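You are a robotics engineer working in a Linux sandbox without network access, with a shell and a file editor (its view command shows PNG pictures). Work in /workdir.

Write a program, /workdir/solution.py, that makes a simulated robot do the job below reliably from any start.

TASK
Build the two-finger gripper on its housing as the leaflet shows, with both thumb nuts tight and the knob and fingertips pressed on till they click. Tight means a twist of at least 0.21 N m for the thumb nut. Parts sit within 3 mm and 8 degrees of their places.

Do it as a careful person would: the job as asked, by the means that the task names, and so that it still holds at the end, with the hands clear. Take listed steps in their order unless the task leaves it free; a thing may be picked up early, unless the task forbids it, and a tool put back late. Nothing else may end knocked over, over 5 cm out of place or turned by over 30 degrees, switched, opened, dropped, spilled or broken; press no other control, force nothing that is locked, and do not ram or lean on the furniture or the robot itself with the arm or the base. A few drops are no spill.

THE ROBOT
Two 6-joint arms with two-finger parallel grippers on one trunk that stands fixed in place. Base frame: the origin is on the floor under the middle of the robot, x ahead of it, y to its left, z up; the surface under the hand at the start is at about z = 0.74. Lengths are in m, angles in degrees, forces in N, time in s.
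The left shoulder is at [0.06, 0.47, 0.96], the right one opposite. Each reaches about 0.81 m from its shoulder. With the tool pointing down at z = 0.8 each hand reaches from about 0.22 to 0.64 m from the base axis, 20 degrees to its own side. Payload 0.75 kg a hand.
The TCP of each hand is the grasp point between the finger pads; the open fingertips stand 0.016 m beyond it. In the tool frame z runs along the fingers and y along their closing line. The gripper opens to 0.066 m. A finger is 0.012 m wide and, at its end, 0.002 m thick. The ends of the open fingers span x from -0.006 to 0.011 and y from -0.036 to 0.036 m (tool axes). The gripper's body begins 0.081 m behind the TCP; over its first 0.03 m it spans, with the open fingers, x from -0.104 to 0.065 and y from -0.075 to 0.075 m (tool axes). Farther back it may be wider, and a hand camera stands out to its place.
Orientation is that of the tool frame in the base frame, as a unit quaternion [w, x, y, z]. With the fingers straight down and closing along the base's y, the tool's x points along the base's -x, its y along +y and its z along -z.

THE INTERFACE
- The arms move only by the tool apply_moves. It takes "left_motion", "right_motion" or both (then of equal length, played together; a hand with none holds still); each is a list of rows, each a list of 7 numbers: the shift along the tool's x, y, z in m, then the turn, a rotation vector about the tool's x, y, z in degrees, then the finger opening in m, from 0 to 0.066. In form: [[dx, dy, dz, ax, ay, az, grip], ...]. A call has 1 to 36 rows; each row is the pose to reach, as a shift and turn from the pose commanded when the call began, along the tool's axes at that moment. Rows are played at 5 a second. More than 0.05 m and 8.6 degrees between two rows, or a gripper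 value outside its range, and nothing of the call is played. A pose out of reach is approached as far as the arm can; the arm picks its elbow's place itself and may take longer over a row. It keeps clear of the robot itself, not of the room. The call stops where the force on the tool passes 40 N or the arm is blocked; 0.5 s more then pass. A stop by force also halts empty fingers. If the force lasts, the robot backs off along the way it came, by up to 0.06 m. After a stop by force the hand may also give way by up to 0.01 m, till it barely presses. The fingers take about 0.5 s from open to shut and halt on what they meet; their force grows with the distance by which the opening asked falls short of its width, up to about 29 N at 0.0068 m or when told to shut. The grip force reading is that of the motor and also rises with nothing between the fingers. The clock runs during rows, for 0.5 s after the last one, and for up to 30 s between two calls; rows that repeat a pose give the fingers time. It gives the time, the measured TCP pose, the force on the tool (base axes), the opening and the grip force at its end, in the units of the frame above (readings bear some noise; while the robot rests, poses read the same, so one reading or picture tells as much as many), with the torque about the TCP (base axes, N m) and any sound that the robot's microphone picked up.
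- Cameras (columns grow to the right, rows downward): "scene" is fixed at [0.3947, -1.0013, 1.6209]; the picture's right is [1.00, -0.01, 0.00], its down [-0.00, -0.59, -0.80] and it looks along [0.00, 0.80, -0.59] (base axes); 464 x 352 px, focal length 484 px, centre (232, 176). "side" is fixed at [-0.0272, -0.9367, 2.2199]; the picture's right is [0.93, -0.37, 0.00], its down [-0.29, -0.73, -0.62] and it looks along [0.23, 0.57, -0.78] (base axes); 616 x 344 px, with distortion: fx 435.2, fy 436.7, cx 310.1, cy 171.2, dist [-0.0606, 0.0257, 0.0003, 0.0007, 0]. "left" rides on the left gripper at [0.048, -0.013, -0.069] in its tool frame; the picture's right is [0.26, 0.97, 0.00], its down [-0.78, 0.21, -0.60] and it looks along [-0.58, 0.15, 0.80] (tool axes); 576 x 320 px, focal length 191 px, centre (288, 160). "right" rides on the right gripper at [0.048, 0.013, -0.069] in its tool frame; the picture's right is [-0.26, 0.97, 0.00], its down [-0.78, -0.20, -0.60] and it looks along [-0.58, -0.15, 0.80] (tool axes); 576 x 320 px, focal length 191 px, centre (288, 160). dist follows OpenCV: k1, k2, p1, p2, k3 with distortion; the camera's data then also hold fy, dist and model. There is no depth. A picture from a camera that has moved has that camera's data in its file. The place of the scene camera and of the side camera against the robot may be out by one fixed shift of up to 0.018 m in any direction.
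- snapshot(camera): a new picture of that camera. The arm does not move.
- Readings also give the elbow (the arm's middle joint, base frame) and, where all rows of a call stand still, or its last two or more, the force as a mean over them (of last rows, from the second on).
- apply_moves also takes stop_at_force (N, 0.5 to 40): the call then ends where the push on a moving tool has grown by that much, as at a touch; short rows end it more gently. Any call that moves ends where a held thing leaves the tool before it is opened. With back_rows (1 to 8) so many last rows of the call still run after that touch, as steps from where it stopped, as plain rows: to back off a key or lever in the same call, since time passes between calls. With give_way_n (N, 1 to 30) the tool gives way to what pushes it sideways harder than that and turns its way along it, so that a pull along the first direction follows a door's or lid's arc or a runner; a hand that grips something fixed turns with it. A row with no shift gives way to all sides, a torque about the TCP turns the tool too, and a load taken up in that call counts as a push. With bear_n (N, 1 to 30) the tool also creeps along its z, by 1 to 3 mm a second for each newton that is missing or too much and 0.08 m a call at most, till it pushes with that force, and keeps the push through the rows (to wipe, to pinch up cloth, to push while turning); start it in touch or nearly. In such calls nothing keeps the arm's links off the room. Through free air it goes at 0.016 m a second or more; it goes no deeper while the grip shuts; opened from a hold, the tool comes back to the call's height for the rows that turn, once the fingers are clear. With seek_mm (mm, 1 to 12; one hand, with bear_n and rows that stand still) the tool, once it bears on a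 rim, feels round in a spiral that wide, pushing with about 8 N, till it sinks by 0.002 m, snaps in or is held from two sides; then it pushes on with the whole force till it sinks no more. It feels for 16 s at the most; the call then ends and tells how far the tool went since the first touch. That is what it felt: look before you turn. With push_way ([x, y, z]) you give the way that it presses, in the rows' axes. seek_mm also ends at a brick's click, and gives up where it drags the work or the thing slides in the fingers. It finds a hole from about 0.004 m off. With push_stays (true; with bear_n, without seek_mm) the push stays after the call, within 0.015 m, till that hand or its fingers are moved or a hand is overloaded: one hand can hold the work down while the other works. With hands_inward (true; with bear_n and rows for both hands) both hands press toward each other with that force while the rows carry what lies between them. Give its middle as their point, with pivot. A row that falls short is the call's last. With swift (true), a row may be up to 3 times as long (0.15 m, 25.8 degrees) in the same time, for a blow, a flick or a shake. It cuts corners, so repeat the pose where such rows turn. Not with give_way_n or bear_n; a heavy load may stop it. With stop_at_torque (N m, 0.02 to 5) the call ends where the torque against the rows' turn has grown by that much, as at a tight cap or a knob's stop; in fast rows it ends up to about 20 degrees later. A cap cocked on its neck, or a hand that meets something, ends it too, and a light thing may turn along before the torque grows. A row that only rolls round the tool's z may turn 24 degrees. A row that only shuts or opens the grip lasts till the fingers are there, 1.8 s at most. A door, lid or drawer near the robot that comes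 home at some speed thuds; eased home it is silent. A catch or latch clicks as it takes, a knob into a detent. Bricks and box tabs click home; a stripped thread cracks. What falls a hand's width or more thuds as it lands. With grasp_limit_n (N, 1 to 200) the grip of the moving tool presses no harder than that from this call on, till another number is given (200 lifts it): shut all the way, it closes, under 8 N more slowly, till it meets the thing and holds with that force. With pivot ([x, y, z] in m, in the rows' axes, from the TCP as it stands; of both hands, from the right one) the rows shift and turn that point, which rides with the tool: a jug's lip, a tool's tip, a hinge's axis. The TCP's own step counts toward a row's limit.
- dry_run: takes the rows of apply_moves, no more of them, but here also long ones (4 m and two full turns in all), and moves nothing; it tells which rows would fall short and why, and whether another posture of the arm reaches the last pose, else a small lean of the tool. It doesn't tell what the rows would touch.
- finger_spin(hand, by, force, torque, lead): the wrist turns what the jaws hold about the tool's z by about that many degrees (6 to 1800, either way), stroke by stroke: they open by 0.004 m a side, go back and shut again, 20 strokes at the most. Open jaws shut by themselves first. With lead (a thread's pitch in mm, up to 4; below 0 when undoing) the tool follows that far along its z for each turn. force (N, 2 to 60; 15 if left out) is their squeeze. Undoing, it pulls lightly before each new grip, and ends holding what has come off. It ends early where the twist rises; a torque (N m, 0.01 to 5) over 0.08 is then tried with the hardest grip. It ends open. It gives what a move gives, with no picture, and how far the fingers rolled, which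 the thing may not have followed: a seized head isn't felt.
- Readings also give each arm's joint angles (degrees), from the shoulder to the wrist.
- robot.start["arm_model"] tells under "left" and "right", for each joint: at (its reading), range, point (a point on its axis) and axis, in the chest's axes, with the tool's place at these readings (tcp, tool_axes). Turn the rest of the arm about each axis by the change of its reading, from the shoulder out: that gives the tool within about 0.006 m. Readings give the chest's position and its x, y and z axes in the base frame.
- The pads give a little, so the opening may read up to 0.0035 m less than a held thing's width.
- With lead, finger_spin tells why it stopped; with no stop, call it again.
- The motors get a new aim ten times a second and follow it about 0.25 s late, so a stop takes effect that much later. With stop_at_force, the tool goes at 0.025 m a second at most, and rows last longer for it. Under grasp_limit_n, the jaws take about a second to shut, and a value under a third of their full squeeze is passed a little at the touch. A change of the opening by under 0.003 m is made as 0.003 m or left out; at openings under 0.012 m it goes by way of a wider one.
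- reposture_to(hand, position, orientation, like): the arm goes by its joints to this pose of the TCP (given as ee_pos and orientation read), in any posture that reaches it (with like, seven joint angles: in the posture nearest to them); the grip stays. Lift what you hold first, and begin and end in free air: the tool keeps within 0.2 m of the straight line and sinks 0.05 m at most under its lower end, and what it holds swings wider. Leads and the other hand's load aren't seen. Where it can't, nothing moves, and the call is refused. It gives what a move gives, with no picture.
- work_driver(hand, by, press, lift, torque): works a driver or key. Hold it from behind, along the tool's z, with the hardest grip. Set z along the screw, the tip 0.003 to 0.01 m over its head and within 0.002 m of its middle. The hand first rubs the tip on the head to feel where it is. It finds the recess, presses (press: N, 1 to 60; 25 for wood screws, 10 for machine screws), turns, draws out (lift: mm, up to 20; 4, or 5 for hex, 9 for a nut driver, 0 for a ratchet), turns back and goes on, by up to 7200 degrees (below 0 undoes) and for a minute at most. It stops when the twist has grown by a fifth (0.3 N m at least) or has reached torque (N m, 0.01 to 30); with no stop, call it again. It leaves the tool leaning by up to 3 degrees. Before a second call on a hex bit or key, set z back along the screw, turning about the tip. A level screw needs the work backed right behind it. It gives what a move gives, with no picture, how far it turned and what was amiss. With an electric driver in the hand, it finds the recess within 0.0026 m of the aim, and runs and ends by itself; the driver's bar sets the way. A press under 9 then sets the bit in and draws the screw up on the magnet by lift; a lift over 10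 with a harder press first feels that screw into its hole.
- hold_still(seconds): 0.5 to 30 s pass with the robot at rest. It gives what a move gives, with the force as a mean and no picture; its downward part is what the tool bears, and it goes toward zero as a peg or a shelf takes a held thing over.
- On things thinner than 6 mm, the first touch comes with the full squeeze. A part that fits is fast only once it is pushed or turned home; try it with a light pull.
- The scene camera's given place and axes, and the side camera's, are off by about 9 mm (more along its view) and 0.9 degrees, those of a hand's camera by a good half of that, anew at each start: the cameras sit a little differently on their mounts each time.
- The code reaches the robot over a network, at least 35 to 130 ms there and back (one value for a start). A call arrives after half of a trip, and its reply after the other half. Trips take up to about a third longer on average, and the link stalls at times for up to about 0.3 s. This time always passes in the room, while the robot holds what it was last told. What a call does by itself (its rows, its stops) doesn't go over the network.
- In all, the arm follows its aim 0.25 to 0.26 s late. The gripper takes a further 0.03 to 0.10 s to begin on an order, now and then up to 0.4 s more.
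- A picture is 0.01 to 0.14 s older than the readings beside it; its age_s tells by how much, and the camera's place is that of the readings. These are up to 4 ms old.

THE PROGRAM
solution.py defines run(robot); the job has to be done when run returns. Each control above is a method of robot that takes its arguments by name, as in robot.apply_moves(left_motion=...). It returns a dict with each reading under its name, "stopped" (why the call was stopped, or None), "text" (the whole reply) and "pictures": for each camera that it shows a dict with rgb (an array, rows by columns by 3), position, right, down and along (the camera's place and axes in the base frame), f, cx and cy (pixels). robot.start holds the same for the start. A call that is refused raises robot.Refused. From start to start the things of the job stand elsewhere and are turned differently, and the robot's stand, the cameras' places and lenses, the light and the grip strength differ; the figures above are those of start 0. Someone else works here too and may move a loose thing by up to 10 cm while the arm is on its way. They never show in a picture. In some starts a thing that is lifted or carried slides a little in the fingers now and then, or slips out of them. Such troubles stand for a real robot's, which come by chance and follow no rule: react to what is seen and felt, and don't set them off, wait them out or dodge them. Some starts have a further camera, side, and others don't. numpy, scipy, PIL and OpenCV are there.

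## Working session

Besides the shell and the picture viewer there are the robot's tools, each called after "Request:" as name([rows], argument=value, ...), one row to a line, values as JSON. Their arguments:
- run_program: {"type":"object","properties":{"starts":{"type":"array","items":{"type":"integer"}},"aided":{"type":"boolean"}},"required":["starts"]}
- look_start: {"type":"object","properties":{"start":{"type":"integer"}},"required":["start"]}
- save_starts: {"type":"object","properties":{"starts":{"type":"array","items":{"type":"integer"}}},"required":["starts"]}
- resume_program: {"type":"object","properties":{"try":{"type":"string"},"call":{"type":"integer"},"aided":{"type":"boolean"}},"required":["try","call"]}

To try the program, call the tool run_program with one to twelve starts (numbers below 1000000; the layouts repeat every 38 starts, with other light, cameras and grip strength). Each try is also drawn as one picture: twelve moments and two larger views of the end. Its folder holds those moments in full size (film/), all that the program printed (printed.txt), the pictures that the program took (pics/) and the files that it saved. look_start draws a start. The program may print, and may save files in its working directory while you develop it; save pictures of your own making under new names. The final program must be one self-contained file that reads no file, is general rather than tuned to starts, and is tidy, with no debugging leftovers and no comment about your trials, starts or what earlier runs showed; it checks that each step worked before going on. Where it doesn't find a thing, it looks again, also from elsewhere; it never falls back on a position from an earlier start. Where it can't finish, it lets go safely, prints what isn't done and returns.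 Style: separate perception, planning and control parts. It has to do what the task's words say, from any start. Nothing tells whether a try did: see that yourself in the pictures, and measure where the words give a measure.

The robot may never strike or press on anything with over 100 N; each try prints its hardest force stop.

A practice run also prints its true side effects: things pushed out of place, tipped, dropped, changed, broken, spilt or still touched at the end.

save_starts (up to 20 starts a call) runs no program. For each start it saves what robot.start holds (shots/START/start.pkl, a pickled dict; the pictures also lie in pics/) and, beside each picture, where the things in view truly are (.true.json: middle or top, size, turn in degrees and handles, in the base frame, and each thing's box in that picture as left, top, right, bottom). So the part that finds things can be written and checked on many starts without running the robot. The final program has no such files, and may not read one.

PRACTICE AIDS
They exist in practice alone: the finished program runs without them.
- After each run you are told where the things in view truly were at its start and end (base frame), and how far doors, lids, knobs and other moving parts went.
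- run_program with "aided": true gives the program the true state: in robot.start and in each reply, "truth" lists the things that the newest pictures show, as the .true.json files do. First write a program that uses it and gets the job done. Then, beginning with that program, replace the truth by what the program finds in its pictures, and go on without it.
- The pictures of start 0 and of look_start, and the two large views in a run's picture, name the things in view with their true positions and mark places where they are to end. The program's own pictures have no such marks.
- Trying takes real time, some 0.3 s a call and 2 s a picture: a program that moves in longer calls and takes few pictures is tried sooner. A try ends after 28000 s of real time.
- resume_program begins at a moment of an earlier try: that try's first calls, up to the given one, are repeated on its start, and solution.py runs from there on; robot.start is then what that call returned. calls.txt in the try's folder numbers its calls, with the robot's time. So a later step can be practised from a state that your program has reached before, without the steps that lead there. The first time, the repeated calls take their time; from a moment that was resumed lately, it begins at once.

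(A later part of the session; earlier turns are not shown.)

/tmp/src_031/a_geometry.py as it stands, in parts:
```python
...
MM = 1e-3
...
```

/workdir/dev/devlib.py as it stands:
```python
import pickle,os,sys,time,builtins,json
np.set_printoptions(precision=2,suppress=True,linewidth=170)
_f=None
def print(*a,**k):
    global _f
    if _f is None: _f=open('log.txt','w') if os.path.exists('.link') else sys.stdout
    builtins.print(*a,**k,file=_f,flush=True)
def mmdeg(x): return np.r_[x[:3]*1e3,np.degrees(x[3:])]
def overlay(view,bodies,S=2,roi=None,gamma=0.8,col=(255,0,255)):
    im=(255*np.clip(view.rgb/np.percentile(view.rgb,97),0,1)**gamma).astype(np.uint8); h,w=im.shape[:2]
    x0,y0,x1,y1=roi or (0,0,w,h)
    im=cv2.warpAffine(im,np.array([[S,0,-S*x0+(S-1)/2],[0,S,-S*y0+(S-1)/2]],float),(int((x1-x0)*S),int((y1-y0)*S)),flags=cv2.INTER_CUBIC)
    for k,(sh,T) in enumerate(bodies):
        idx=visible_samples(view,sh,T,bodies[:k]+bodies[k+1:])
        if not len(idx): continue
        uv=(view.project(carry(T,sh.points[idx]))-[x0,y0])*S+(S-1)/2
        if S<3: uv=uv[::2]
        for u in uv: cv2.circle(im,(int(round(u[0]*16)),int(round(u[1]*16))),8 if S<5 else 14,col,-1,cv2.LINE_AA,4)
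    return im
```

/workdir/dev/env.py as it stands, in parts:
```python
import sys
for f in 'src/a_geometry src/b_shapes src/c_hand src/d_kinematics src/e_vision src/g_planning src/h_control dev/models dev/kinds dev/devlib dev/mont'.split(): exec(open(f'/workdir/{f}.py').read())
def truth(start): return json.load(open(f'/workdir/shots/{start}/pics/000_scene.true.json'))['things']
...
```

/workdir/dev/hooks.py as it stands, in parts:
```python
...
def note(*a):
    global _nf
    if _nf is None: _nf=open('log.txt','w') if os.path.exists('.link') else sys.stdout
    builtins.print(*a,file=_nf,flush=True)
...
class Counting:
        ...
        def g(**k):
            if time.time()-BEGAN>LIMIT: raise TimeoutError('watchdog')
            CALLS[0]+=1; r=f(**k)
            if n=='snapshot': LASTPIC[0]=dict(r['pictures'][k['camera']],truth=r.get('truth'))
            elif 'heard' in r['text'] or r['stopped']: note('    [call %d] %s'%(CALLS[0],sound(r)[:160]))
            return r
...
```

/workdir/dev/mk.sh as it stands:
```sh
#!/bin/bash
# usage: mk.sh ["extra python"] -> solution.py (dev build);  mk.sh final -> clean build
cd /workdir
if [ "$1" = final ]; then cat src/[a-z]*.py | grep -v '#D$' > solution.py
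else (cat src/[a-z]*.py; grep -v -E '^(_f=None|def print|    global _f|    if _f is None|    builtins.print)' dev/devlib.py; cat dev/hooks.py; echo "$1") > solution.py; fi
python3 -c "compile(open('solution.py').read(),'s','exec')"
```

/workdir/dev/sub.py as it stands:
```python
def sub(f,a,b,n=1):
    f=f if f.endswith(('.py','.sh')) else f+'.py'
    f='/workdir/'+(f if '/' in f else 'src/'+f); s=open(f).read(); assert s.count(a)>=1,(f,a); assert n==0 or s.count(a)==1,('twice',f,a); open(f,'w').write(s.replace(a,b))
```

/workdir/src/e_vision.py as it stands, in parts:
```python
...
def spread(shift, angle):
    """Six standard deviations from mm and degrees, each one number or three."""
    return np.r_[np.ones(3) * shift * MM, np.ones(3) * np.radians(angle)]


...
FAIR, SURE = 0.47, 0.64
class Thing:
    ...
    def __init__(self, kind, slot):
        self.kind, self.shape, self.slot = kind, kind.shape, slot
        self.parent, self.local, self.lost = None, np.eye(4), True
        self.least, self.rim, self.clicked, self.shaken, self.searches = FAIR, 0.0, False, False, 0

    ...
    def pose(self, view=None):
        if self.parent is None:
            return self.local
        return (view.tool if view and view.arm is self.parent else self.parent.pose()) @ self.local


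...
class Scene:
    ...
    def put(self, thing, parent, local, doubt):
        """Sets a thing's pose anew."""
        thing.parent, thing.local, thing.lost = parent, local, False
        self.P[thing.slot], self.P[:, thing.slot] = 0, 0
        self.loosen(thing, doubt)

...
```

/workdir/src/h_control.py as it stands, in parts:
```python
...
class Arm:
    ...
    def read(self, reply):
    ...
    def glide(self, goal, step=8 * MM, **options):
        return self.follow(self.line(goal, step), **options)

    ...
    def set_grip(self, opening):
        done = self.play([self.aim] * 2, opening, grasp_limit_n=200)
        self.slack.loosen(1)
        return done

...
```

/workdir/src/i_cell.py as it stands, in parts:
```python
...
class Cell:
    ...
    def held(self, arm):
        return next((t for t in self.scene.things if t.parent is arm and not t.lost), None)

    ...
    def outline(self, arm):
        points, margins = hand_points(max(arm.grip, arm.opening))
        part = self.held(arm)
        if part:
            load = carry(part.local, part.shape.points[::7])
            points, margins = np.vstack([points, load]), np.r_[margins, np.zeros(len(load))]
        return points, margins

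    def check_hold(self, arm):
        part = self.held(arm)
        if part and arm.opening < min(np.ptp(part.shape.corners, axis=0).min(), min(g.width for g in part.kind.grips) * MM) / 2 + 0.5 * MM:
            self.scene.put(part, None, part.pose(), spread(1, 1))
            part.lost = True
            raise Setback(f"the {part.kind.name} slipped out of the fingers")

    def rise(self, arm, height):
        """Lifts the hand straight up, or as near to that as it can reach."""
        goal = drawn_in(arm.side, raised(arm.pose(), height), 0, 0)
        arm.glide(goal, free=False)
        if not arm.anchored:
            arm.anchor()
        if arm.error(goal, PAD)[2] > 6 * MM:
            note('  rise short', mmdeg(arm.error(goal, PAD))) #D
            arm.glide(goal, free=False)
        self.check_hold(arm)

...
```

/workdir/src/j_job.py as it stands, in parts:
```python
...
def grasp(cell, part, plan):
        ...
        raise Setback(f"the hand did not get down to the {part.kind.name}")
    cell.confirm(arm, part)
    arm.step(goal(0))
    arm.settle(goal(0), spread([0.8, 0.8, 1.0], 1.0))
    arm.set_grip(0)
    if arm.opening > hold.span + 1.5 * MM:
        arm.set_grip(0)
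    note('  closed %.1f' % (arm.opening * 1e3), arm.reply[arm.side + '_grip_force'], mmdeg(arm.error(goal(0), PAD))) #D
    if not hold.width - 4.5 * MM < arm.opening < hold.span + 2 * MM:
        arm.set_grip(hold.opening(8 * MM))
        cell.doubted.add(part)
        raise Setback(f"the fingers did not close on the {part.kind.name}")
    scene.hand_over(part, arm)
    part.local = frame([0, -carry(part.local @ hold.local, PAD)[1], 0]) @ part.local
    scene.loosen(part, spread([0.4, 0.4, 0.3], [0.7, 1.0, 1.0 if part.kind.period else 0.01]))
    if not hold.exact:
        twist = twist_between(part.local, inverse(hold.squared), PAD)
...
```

```bash
cd /workdir && for s in 0 1 2 3 4 5 6 7 8 9 10 11; do echo "== $s: $(grep -E 'RESULT|SETBACK|LAID|FOUND|Error|not out' runs/034_start$s/log.txt | cut -c1-75 | uniq | tr '\n' '|' | sed 's/  */ /g' | cut -c1-900)"; done; cat runs/034_start7/printed.txt | tail -5
```

```text
== 0:  FOUND tilt 90 [379.06 218.19 745.5 ]|RESULT driver board ok [359.54 340.97 756.31] tilt 0| FOUND tilt 90 [261.22 201.79 747.74]| LAID [260.72 199.69 747.74]| FOUND tilt 90 [260.72 199.69 747.74]|RESULT capacitor ok [260.31 199.76 755.85] tilt 0|RESULT dowel pin no tipping pose|
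== 1:  FOUND tilt 90 [383.11 102.23 745.03]|SETBACK something beside the dowel pin is not where it was|REFOUND capacitor False [43.85 46.54 -8.11]| FOUND tilt 90 [381.59 104.42 745.02]|RESULT dowel pin ok [282.44 199.07 753. ] tilt 0|RESULT fingertip no tipping pose|AttributeError: 'NoneType' object has no attribute 'hold'|RESULT capacitor FAILED 'NoneType' object has no attribute 'hold'|
== 2:  FOUND tilt 92 [ 313.93 -188.46 750.91]|RESULT finger ok [ 268.57 -220.1 772.5 ] tilt 0| FOUND tilt 112 [ 317.96 -188.76 749.01]| LAID [ 462.54 -419.54 749.01]| FOUND tilt 112 [ 462.54 -419.54 749.01]|SETBACK the finger is not where it was|REFOUND finger False [ 25.56 14.81 -20.67]| FOUND tilt 83 [ 297.61 -218.07 751.83]| LAID [ 440.87 -420.24 751.83]| FOUND tilt 83 [ 440.87 -420.24 751.83]|RESULT finger ok [ 298.51 -223.5 772.5 ] tilt 0| FOUND tilt 90 [334.76 96.81 745.5 ]|RESULT driver board ok [260.6 199.57 756.3 ] tilt 0|
== 3:  FOUND tilt 90 [343.35 174.99 755.95]|RESULT motor ok [360.94 280.52 771.5 ] tilt 0| FOUND tilt 90 [315.53 162.46 755.95]|RESULT motor ok [360.51 339.88 771.5 ] tilt 0| FOUND tilt 0 [319.84 181.61 741.95]|RESULT washer ok [320.77 179.64 741.95] tilt 0|
== 4:  FOUND tilt 90 [464.64 99.32 747.74]| LAID [501.71 420.09 747.74]| FOUND tilt 90 [501.71 420.09 747.74]|RESULT capacitor ok [401.24 158.68 755.85] tilt 0| FOUND tilt 90 [445.34 102.31 745.03]| LAID [503.53 420.14 745.03]| FOUND tilt 90 [503.53 420.14 745.03]|RESULT dowel pin ok [258.78 320.25 753. ] tilt 0| FOUND tilt 90 [463.4 95.39 745.5 ]| LAID [501.05 419.45 745.5 ]| FOUND tilt 90 [501.05 419.45 745.5 ]|RESULT driver board ok [360.68 98.9 756.3 ] tilt 0|
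== 5:  FOUND tilt 0 [ 408.07 -164.11 750.5 ]|RESULT fingertip ok [ 408.07 -164.11 750.5 ] tilt 0| FOUND tilt 90 [336.69 118.79 747.74]|RESULT capacitor ok [279.93 139.98 755.85] tilt 0| FOUND tilt 90 [317.09 57.41 745.03]|RESULT dowel pin ok [ 280.86 -236.15 753. ] tilt 0|
== 6:  FOUND tilt 92 [367.26 -11.27 750.91]|RESULT finger ok [ 279.57 -182.71 772.5 ] tilt 0| FOUND tilt 90 [278.01 282.05 745.5 ]| LAID [560.17 240.9 745.5 ]| FOUND tilt 90 [560.17 240.9 745.5 ]|RESULT driver board ok [260.44 279.71 756.3 ] tilt 0|RESULT finger FAILED the finger slipped out of the fingers|
== 7:  FOUND tilt 90 [ 361.76 -168.25 755.95]|RESULT motor ok [ 339.21 -195.75 771.5 ] tilt 0| FOUND tilt 0 [ 300.07 -140.48 741.95]|RESULT washer ok [ 300.09 -139.21 741.95] tilt 0|RESULT motor FAILED the motor slipped out of the fingers|
== 8:  FOUND tilt 90 [360.88 -96.46 745.03]|RESULT dowel pin ok [ 461.03 -400.34 753. ] tilt 0|RESULT driver board no tipping pose| FOUND tilt 90 [401.64 179.26 747.74]| LAID [260.55 179. 747.74]| FOUND tilt 90 [260.55 179. 747.74]|RESULT capacitor ok [279.92 199.19 755.85] tilt 0|
== 9:  FOUND tilt 90 [359.22 342.3 747.74]|RESULT capacitor ok [360.95 400.71 755.85] tilt 0| FOUND tilt 90 [361.46 -82.73 745.03]|RESULT dowel pin ok [ 321.32 -180.62 753. ] tilt 0| FOUND tilt 0 [ 354.91 -116.6 750.5 ]|RESULT fingertip ok [ 354.91 -116.6 750.5 ] tilt 0|
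== 10:  FOUND tilt 90 [518.85 200.45 745.5 ]|RESULT driver board ok [260.49 238.47 756.3 ] tilt 0| FOUND tilt 92 [274.11 -87.98 750.91]|RESULT finger ok [260.96 -82.23 772.5 ] tilt 0| FOUND tilt 92 [385.34 -9.07 750.91]|RESULT finger ok [399.7 -17.49 772.5 ] tilt 0|
== 11:  FOUND tilt 0 [ 462.36 -180.22 741.95]|RESULT washer ok [379.89 21.11 741.95] tilt 0| FOUND tilt 90 [355.76 130.88 755.95]|RESULT motor ok [300.84 139.85 771.5 ] tilt 0| FOUND tilt 90 [359.11 132.91 755.95]|RESULT motor ok [301.9 139.19 771.5 ] tilt 0|
```

```bash
cd /workdir && tail -12 runs/034_start7/log.txt | cut -c1-200; echo; tail -12 runs/034_start6/log.txt | cut -c1-200; echo; grep -A12 'LAID \[ *462' runs/034_start2/log.txt | cut -c1-200; cat src/h_control.py
```

```text
  in hand [-0.33 -0.11 -0.03 -0.22 -0.01  0.01]
  see #57 [-0.1  -0.    0.04] housing 0.81 washer 0.69
  lower 0.9/-1(-0.0,-0.3)1 0.3/2(0.8,0.9)17 0.3/4(0.8,0.9)19r-2
  see #58 [ 0.03 -0.05  0.15] housing 0.82
RESULT washer ok [ 300.09 -139.21  741.95] tilt 0
TEST motor
  see #59 [ 0.24  0.22 -0.04] housing 0.75
  see #60 [ 0.01 -0.27  0.14] housing 0.74
  closed 31.0 27.0 [-0.69  0.01  0.28  0.03  0.15  0.12]
    [call 170] stopped in row 4 (right hand): the held thing left the tool
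RESULT motor FAILED the motor slipped out of the fingers
END real 1168 s

  in hand [-0.38  0.2   0.19  0.1   0.1  -0.26]
  see #68 [-0.81  0.64 -0.66] driver b 0.84
  lower 0.9/0(0.1,-0.0)3 0.0/2(0.8,-0.8)9 -0.4/4(0.7,-0.8)14
  see #69 [-0.08  0.04  0.39] 
RESULT driver board ok [260.44 279.71 756.3 ] tilt 0
TEST finger
  see #70 [-0.45  0.64  0.14] 
  see #71 [-0.21 -0.21 -0.03] 
  closed 19.1 22.8 [ 0.3   0.21  0.78  0.07  0.08 -0.13]
    [call 210] stopped in row 4 (right hand): the held thing left the tool
RESULT finger FAILED the finger slipped out of the fingers
END real 1223 s

  LAID [ 462.54 -419.54  749.01]
  FOUND tilt 112 [ 462.54 -419.54  749.01]
  PLAN finger right -64 False
  see #56 [ 0.25 -0.26  0.11] housing 0.77
  see #57 [ 0.1  -0.04 -0.02] housing 0.78
  closed 18.9 29.1 [ 0.46 -0.3   0.43  0.28 -0.18 -0.25]
  see #58 [ 0.07 -0.04  0.07] finger 0.81
  in hand [-0.02 -0.03 -0.11 -0.1   0.09 -0.03]
  see #59 [-0.43  0.12 -0.5 ] finger 0.76
  lower 1.0/0(-0.1,-0.2)6 0.9/3(-0.1,-0.1)10 0.8/5(0.0,0.1)15r-7
  see #60 [ 0.04 -0.19 -0.11] finger 0.29
SETBACK the finger is not where it was
  find finger 109 e0.67 c0.95 [ 297.17 -219.08] 85 e0.51 c0.86 [ 292.91 -221.57]


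# ======================================================================================
# Control: one arm
# ======================================================================================

class Slack:
    """How far an arm's joints rest from their aims: a sag, a friction band round it and a tremor (degrees)."""

    TREMOR, TREMOR_TRAVEL = spread(0.55, 0.14), 4 * MM
    DOUBT = np.array([0.03, 0.15, 0.12, 0.05, 0.08, 0.05])

    def __init__(self, side):
        self.side = side
        self.x = np.zeros(18)
        self.P = np.diag(np.r_[self.DOUBT, 0.6 * self.DOUBT, np.full(6, 0.2)] ** 2)

    def band(self, q):
        out = np.hypot(*(forward(self.side, q)[:2, 3] - SHOULDERS[self.side][:2]))
        return (np.array([0, 0.1 + 2.7 * out, 0.22, 0, 0.18, 0]) + self.x[:6],
                np.maximum(np.array([0.16, 0.5 + 1.35 * out, 0.42, 0.15, 0.18, 0.17]) + self.x[6:12], 0.05))

    def tremor(self, q):
        J = jacobian(self.side, q, forward(self.side, q)[:3, 3])
        M = np.degrees(np.linalg.solve(J.T @ J + 1e-5 * np.eye(6), J.T * self.TREMOR))
        return M @ M.T

    def lasting(self, aims):
        """The share of the present tremor that outlasts a move through these aims."""
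        travel = np.linalg.norm(np.diff(forward(self.side, aims)[:, :3, 3], axis=0), axis=1).sum()
        return max(1 - travel / self.TREMOR_TRAVEL, 0.0)

    def loosen(self, share):
        self.P[range(6), range(6)] += (share * self.DOUBT) ** 2

    def move(self, aims):
        keep = self.lasting(aims)
        F = np.r_[np.ones(12), np.full(6, keep)]
        self.x, self.P = F * self.x, self.P * np.outer(F, F)
        self.P[12:, 12:] += (1 - keep ** 2) * self.tremor(aims[-1])
        self.loosen(np.sqrt(min(0.01 + np.abs(aims[-1] - aims[0])[:3].sum() / 80, 0.5)))

    def learn(self, q, aim, ways):
        """Takes in where the joints came to rest; ways tells how each turned last, 0 for not at all."""
        sag, half = self.band(q)
        off = q - aim - sag - self.x[12:]
        ways = np.where(ways != 0, ways, -np.sign(off) * (np.abs(off) > half))
        used = np.flatnonzero(ways)
        A = np.hstack([np.eye(6), -np.diag(ways), np.eye(6)])[used]
        gain = self.P @ A.T @ np.linalg.inv(A @ self.P @ A.T + 0.05 ** 2 * np.eye(len(used)))
        self.x = self.x + gain @ (off + ways * half)[used]
        self.P = self.P - gain @ A @ self.P


class Arm:
    """Moves one arm by its joints, allowing for their slack and for the calibration that the scene keeps."""

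    STIFFNESS = np.array([300.0, 230.0, 290.0, 125.0, 125.0, 125.0])  # N m for each radian

    def __init__(self, robot, side):
        self.robot, self.side, self.slack = robot, side, Slack(side)
        self.signs = np.array([1, 1, 1, 1, 1, 1]) if side == "right" else np.array([-1, 1, 1, -1, 1, -1])
        self.offsets, self.flex, self.clicks = np.zeros(6), np.zeros(6), 0
        self.read(robot.start)
        self.mount = inverse(self.read_pose) @ picture_pose(robot.start["pictures"][side])
        self.aim, self.anchored, self.grip = self.q.copy(), False, min(self.opening, FULL_OPENING)

    def read(self, reply):
        def value(name):
            return np.array(reply[f"{self.side}_{name}"], float)

        w, x, y, z = value("orientation")
        self.read_pose = frame(value("ee_pos"), Rotation.from_quat([x, y, z, w]).as_matrix())
        q, tcp = value("joint angles")[[0, 1, 3, 4, 5, 6]] * self.signs, self.read_pose[:3, 3]
        J = jacobian(self.side, q, tcp)[:3] * np.radians(1)
        self.q = q + J.T @ np.linalg.solve(J @ J.T + np.eye(3) * (1.5 * MM) ** 2, tcp - forward(self.side, q)[:3, 3])
        self.force, self.moment = value("contact_force"), value("moment")
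        self.opening, self.reply = float(value("opening")), reply
        self.clicks += any("heard" in line and ("snap" in line or "click" in line) for line in reply.get("text", "").splitlines())

    def corrected(self, q, read_pose):
        return forward(self.side, q + self.offsets) @ inverse(forward(self.side, q)) @ read_pose

    def pose(self):
        return self.corrected(self.q, self.read_pose)

    def joints_for(self, T):
        return backward(self.side, T) - self.offsets

    def error(self, goal, point):
        """The twist that takes the tool to goal, about a point given in the tool's frame."""
        pose = self.pose()
        return twist_between(pose, goal, carry(pose, point))

    def look(self):
        return View(self.robot.snapshot(camera=self.side)["pictures"][self.side], self)

    def anchor(self):
        """Makes the commanded pose a known one, so that rows can be reckoned from it. For free air only."""
        T = forward(self.side, self.q - self.slack.band(self.q)[0])
        x, y, z, w = Rotation.from_matrix(T[:3, :3]).as_quat().tolist()
        try:
            self.read(self.robot.reposture_to(hand=self.side, position=T[:3, 3].tolist(), orientation=[w, x, y, z]))
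        except self.robot.Refused:
            return
        self.aim, self.anchored = backward(self.side, T), True

    def play(self, aims, grip=None, **options):
        """Sends joint aims as rows. False where the robot stopped or fell short."""
        self.grip = self.grip if grip is None else float(np.clip(grip, 0, FULL_OPENING))
        for first in range(0, len(aims), 36):
            part = np.array(aims[first:first + 36])
            steps = inverse(forward(self.side, self.aim)) @ forward(self.side, part)
            rows = [[*T[:3, 3].tolist(), *np.degrees(turn_of(T)).tolist(), self.grip] for T in steps]
            try:
                reply = self.robot.apply_moves(**{self.side + "_motion": rows}, **options)
            except self.robot.Refused:
                note('REFUSED', rows) #D
                return False
            self.read(reply)
            self.slack.move(np.vstack([self.aim, part]))
            self.aim = part[-1]
            if reply["stopped"] or "commanded pose is now" in reply["text"] or "out of reach" in reply["text"]:
                self._guess_aim(0.75)
                return False
        return True

    def _guess_aim(self, sag_share, lead=0.0):
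        """Reckons the aim from the readings, after a call in which the robot has changed it."""
        self.aim, self.anchored = self.q - sag_share * self.slack.band(self.q)[0] + lead, False
        self.slack.loosen(1.5)

    def _rows_to(self, start, end, swift):
        a, b = forward(self.side, np.array([start, end]))
        size = max(np.linalg.norm(b[:3, 3] - a[:3, 3]) / 0.047, np.degrees(np.linalg.norm(turn_of(inverse(a) @ b))) / 8.2)
        count = int(size / (3 if swift else 1)) + 1
        return [start + (end - start) * (k + 1) / count for k in range(count)]

    def follow(self, path, grip=None, rest=0, free=True, **options):
        """Goes through joint postures, each aim leading by the slack of the way that its joint turns."""
        tremor = np.sqrt(np.diag(self.slack.tremor(path[-1])))
        aims, aim, last, run = [], self.aim, self.q.copy(), np.zeros(6)
        for q in path:
            sag, half = self.slack.band(q)
            step = q - last
            lead = np.clip(step / (0.6 * tremor), -1, 1)
            lead[1] = np.sign(step[1]) if abs(step[1]) > 0.04 else np.clip((aim - q + sag)[1] / half[1], -1, 1)
            aim = q - sag + lead * half
            aim = aim - self.slack.x[12:] * self.slack.lasting(np.array([self.aim, aim]))
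            aim[2] = max(aim[2], JOINT_LOW[2] + 4)
            aims += self._rows_to(aims[-1] if aims else self.aim, aim, options.get("swift"))
            run = np.where(run * step > 0, run + step, np.where(np.abs(lead) == 1, step, 0))
            last = np.where(np.abs(lead) == 1, q, last)
        before = self.q
        done = self.play(aims + [aim] * rest, grip, **options)
        if done and free:
            gone = self.q - before if len(path) == 1 else run / 10
            self.slack.learn(self.q, self.aim, np.where((np.abs(lead) == 1) & (gone * lead > 0.07), lead, 0))
        return done

    def line(self, goal, step):
        """Postures along the straight line to a pose."""
        start = self.pose()
        twist = twist_between(start, goal, start[:3, 3])
        count = int(max(np.linalg.norm(twist[:3]) / step, np.degrees(np.linalg.norm(twist[3:])) / (step * 400))) + 1
        drift = self.q - self.joints_for(start)
        return [self.joints_for(twisted(start, twist * (k + 1) / count, start[:3, 3])) + drift for k in range(count)]

    def glide(self, goal, step=8 * MM, **options):
        return self.follow(self.line(goal, step), **options)

    def step(self, goal, **options):
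        return self.follow(self.line(goal, 1.0), **options)

    def softness(self, point):
        """How far a point of the tool gives for each newton that pushes it up, and the joints with it."""
        levers = jacobian(self.side, self.q, carry(self.pose(), point))[2]
        return levers @ (levers / self.STIFFNESS), np.degrees(levers / self.STIFFNESS)

    def bear(self, goal, point, force):
        """Aims at a pose, and beyond it so that a point of the tool pushes straight down with that force."""
        return self.follow([self.line(goal, 1.0)[-1] - force * self.softness(point)[1]], free=False)

    def trim(self, goal, point, allowed):
        """The posture that puts a point of the tool within allowed of goal, sparing the joints with most slack."""
        J = jacobian(self.side, self.q + self.offsets, carry(self.pose(), point)) * np.radians(1) / allowed[:, None]
        error = self.error(goal, point) / allowed
        for still in ([1, 2], [1], []):
            used = [k for k in range(6) if k not in still]
            change = np.zeros(6)
            change[used] = np.linalg.solve(J[:, used].T @ J[:, used] + 0.5 * np.eye(len(used)), J[:, used].T @ error)
            if np.abs(J @ change - error).max() < 0.7:
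                break
        return self.q + change

    def settle(self, goal, allowed, point=PAD, tries=6):
        """Trims the tool in free air until it is within allowed of goal."""
        for _ in range(tries):
            if (np.abs(self.error(goal, point)) < allowed).all():
                return True
            self.follow([self.trim(goal, point, allowed)])
        return bool((np.abs(self.error(goal, point)) < allowed).all())

    def set_grip(self, opening):
        done = self.play([self.aim] * 2, opening, grasp_limit_n=200)
        self.slack.loosen(1)
        return done

    def seek(self, force, width):
        """Pushes straight down with that force and feels for the opening within width (mm)."""
        way = -self.pose()[2, :3]
        if self.play([self.aim] * 2, bear_n=force, seek_mm=width, push_way=way.tolist()):
            self._guess_aim(1.0, self.slack.band(self.q)[1] * np.eye(6)[1] - force * self.softness(PAD)[1])

    def roll(self, degrees, pace, **options):
        """Turns the last joint alone, by up to pace degrees a row."""
        count = int(np.ceil(abs(degrees) / pace - 1e-6))
        return self.play([self.aim + np.eye(6)[5] * degrees * (k + 1) / count for k in range(count)], **options)
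```

```bash
cd /workdir && cat > /tmp/ed.py <<'EOF'
exec(open('dev/sub.py').read())
sub('i_cell','''        part = self.held(arm)
        if part and arm.opening < min(np.ptp(part.shape.corners, axis=0).min(), min(g.width for g in part.kind.grips) * MM) / 2 + 0.5 * MM:
            self.scene.put(part, None, part.pose(), spread(1, 1))
            part.lost = True
''','''        """Makes sure that the held part is still there. One that has sunk away and been caught by a narrower end is let go."""
        part = self.held(arm)
        if part and arm.opening < part.narrowest:
            self.scene.put(part, None, part.pose(), spread(1, 1))
            part.lost = True
            note('  slip, opening %.1f' % (arm.opening * 1e3), arm.pose()[:3, 3]) #D
            arm.set_grip(part.narrowest + 4 * MM)
''')
sub('i_cell','''        arm.glide(goal, free=False)
        if not arm.anchored:
''','''        arm.glide(goal, free=False)
        self.check_hold(arm)
        if not arm.anchored:
''')
sub('i_cell','''            arm.glide(goal, free=False)
        self.check_hold(arm)

    def travel''','''            arm.glide(goal, free=False)
            self.check_hold(arm)

    def travel''')
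sub('j_job','''    if not hold.width - 4.5 * MM < arm.opening < hold.span + 2 * MM:''','''    part.narrowest = hold.width - 4.5 * MM
    if not part.narrowest < arm.opening < hold.span + 2 * MM:''')
sub('e_vision','''        self.least, self.rim, self.clicked, self.shaken, self.searches = FAIR, 0.0, False, False, 0''','''        self.least, self.rim, self.narrowest = FAIR, 0.0, 0.0
        self.clicked, self.shaken, self.searches = False, False, 0''')
EOF
python3 /tmp/ed.py; sed -n 140,158p src/e_vision.py; grep -h -E "^  closed" runs/03[01]*/log.txt | awk '{print int($2+0.5)}' | sort -n | uniq -c | tr '\n' ';'
```

```text
    return M


# The quality of a fit that is good enough to go by, and of one that leaves no doubt.
FAIR, SURE = 0.47, 0.64


class Thing:
    """A part or fixture. Its pose is kept against its parent: the table (None), an arm or another thing."""

    def __init__(self, kind, slot):
        self.kind, self.shape, self.slot = kind, kind.shape, slot
        self.parent, self.local, self.lost = None, np.eye(4), True
        self.least, self.rim, self.narrowest = FAIR, 0.0, 0.0
        self.clicked, self.shaken, self.searches = False, False, 0

    def gone(self):
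        return self.lost or isinstance(self.parent, Thing) and self.parent.gone()

      4 7;      4 8;     49 9;     32 11;     74 13;     23 14;     17 15;     55 19;     40 20;     74 21;     30 22;     13 26;     39 27;     29 31;     24 39;     36 55;     23 56;
```

```bash
cd /workdir && dev/mk.sh && rm -rf /tmp/src_035 && cp -r src /tmp/src_035 && python3 dev/lint.py all | tail -12
```

```text
unused local skews in holds_of
unused local spots in plan_righting
unused local pose in genexpr
unused local way in sweep_poses
unused local drift in line
unused local still in trim
unused local obstacles in let_go
unused local ix in checkpoint
unused __getattr__
unused json
unused overlay
unknown attrs ['AIM', 'DOUBT', 'FAINT', 'GAP', 'JOINT_DOUBT', 'JOINT_DRIFT', 'JOINT_FLEX', 'SCALES', 'STIFFNESS', 'TIGHT', 'TREMOR', 'TREMOR_TRAVEL', '_getframe', 'apply_moves', 'as_matrix', 'as_quat', 'as_rotvec', 'cache', 'co_name', 'exists', 'f_code', 'format_exc', 'from_matrix', 'from_quat', 'path', 'print', 'process_time', 'reposture_to', 'snapshot', 'stdout', 'time']
```

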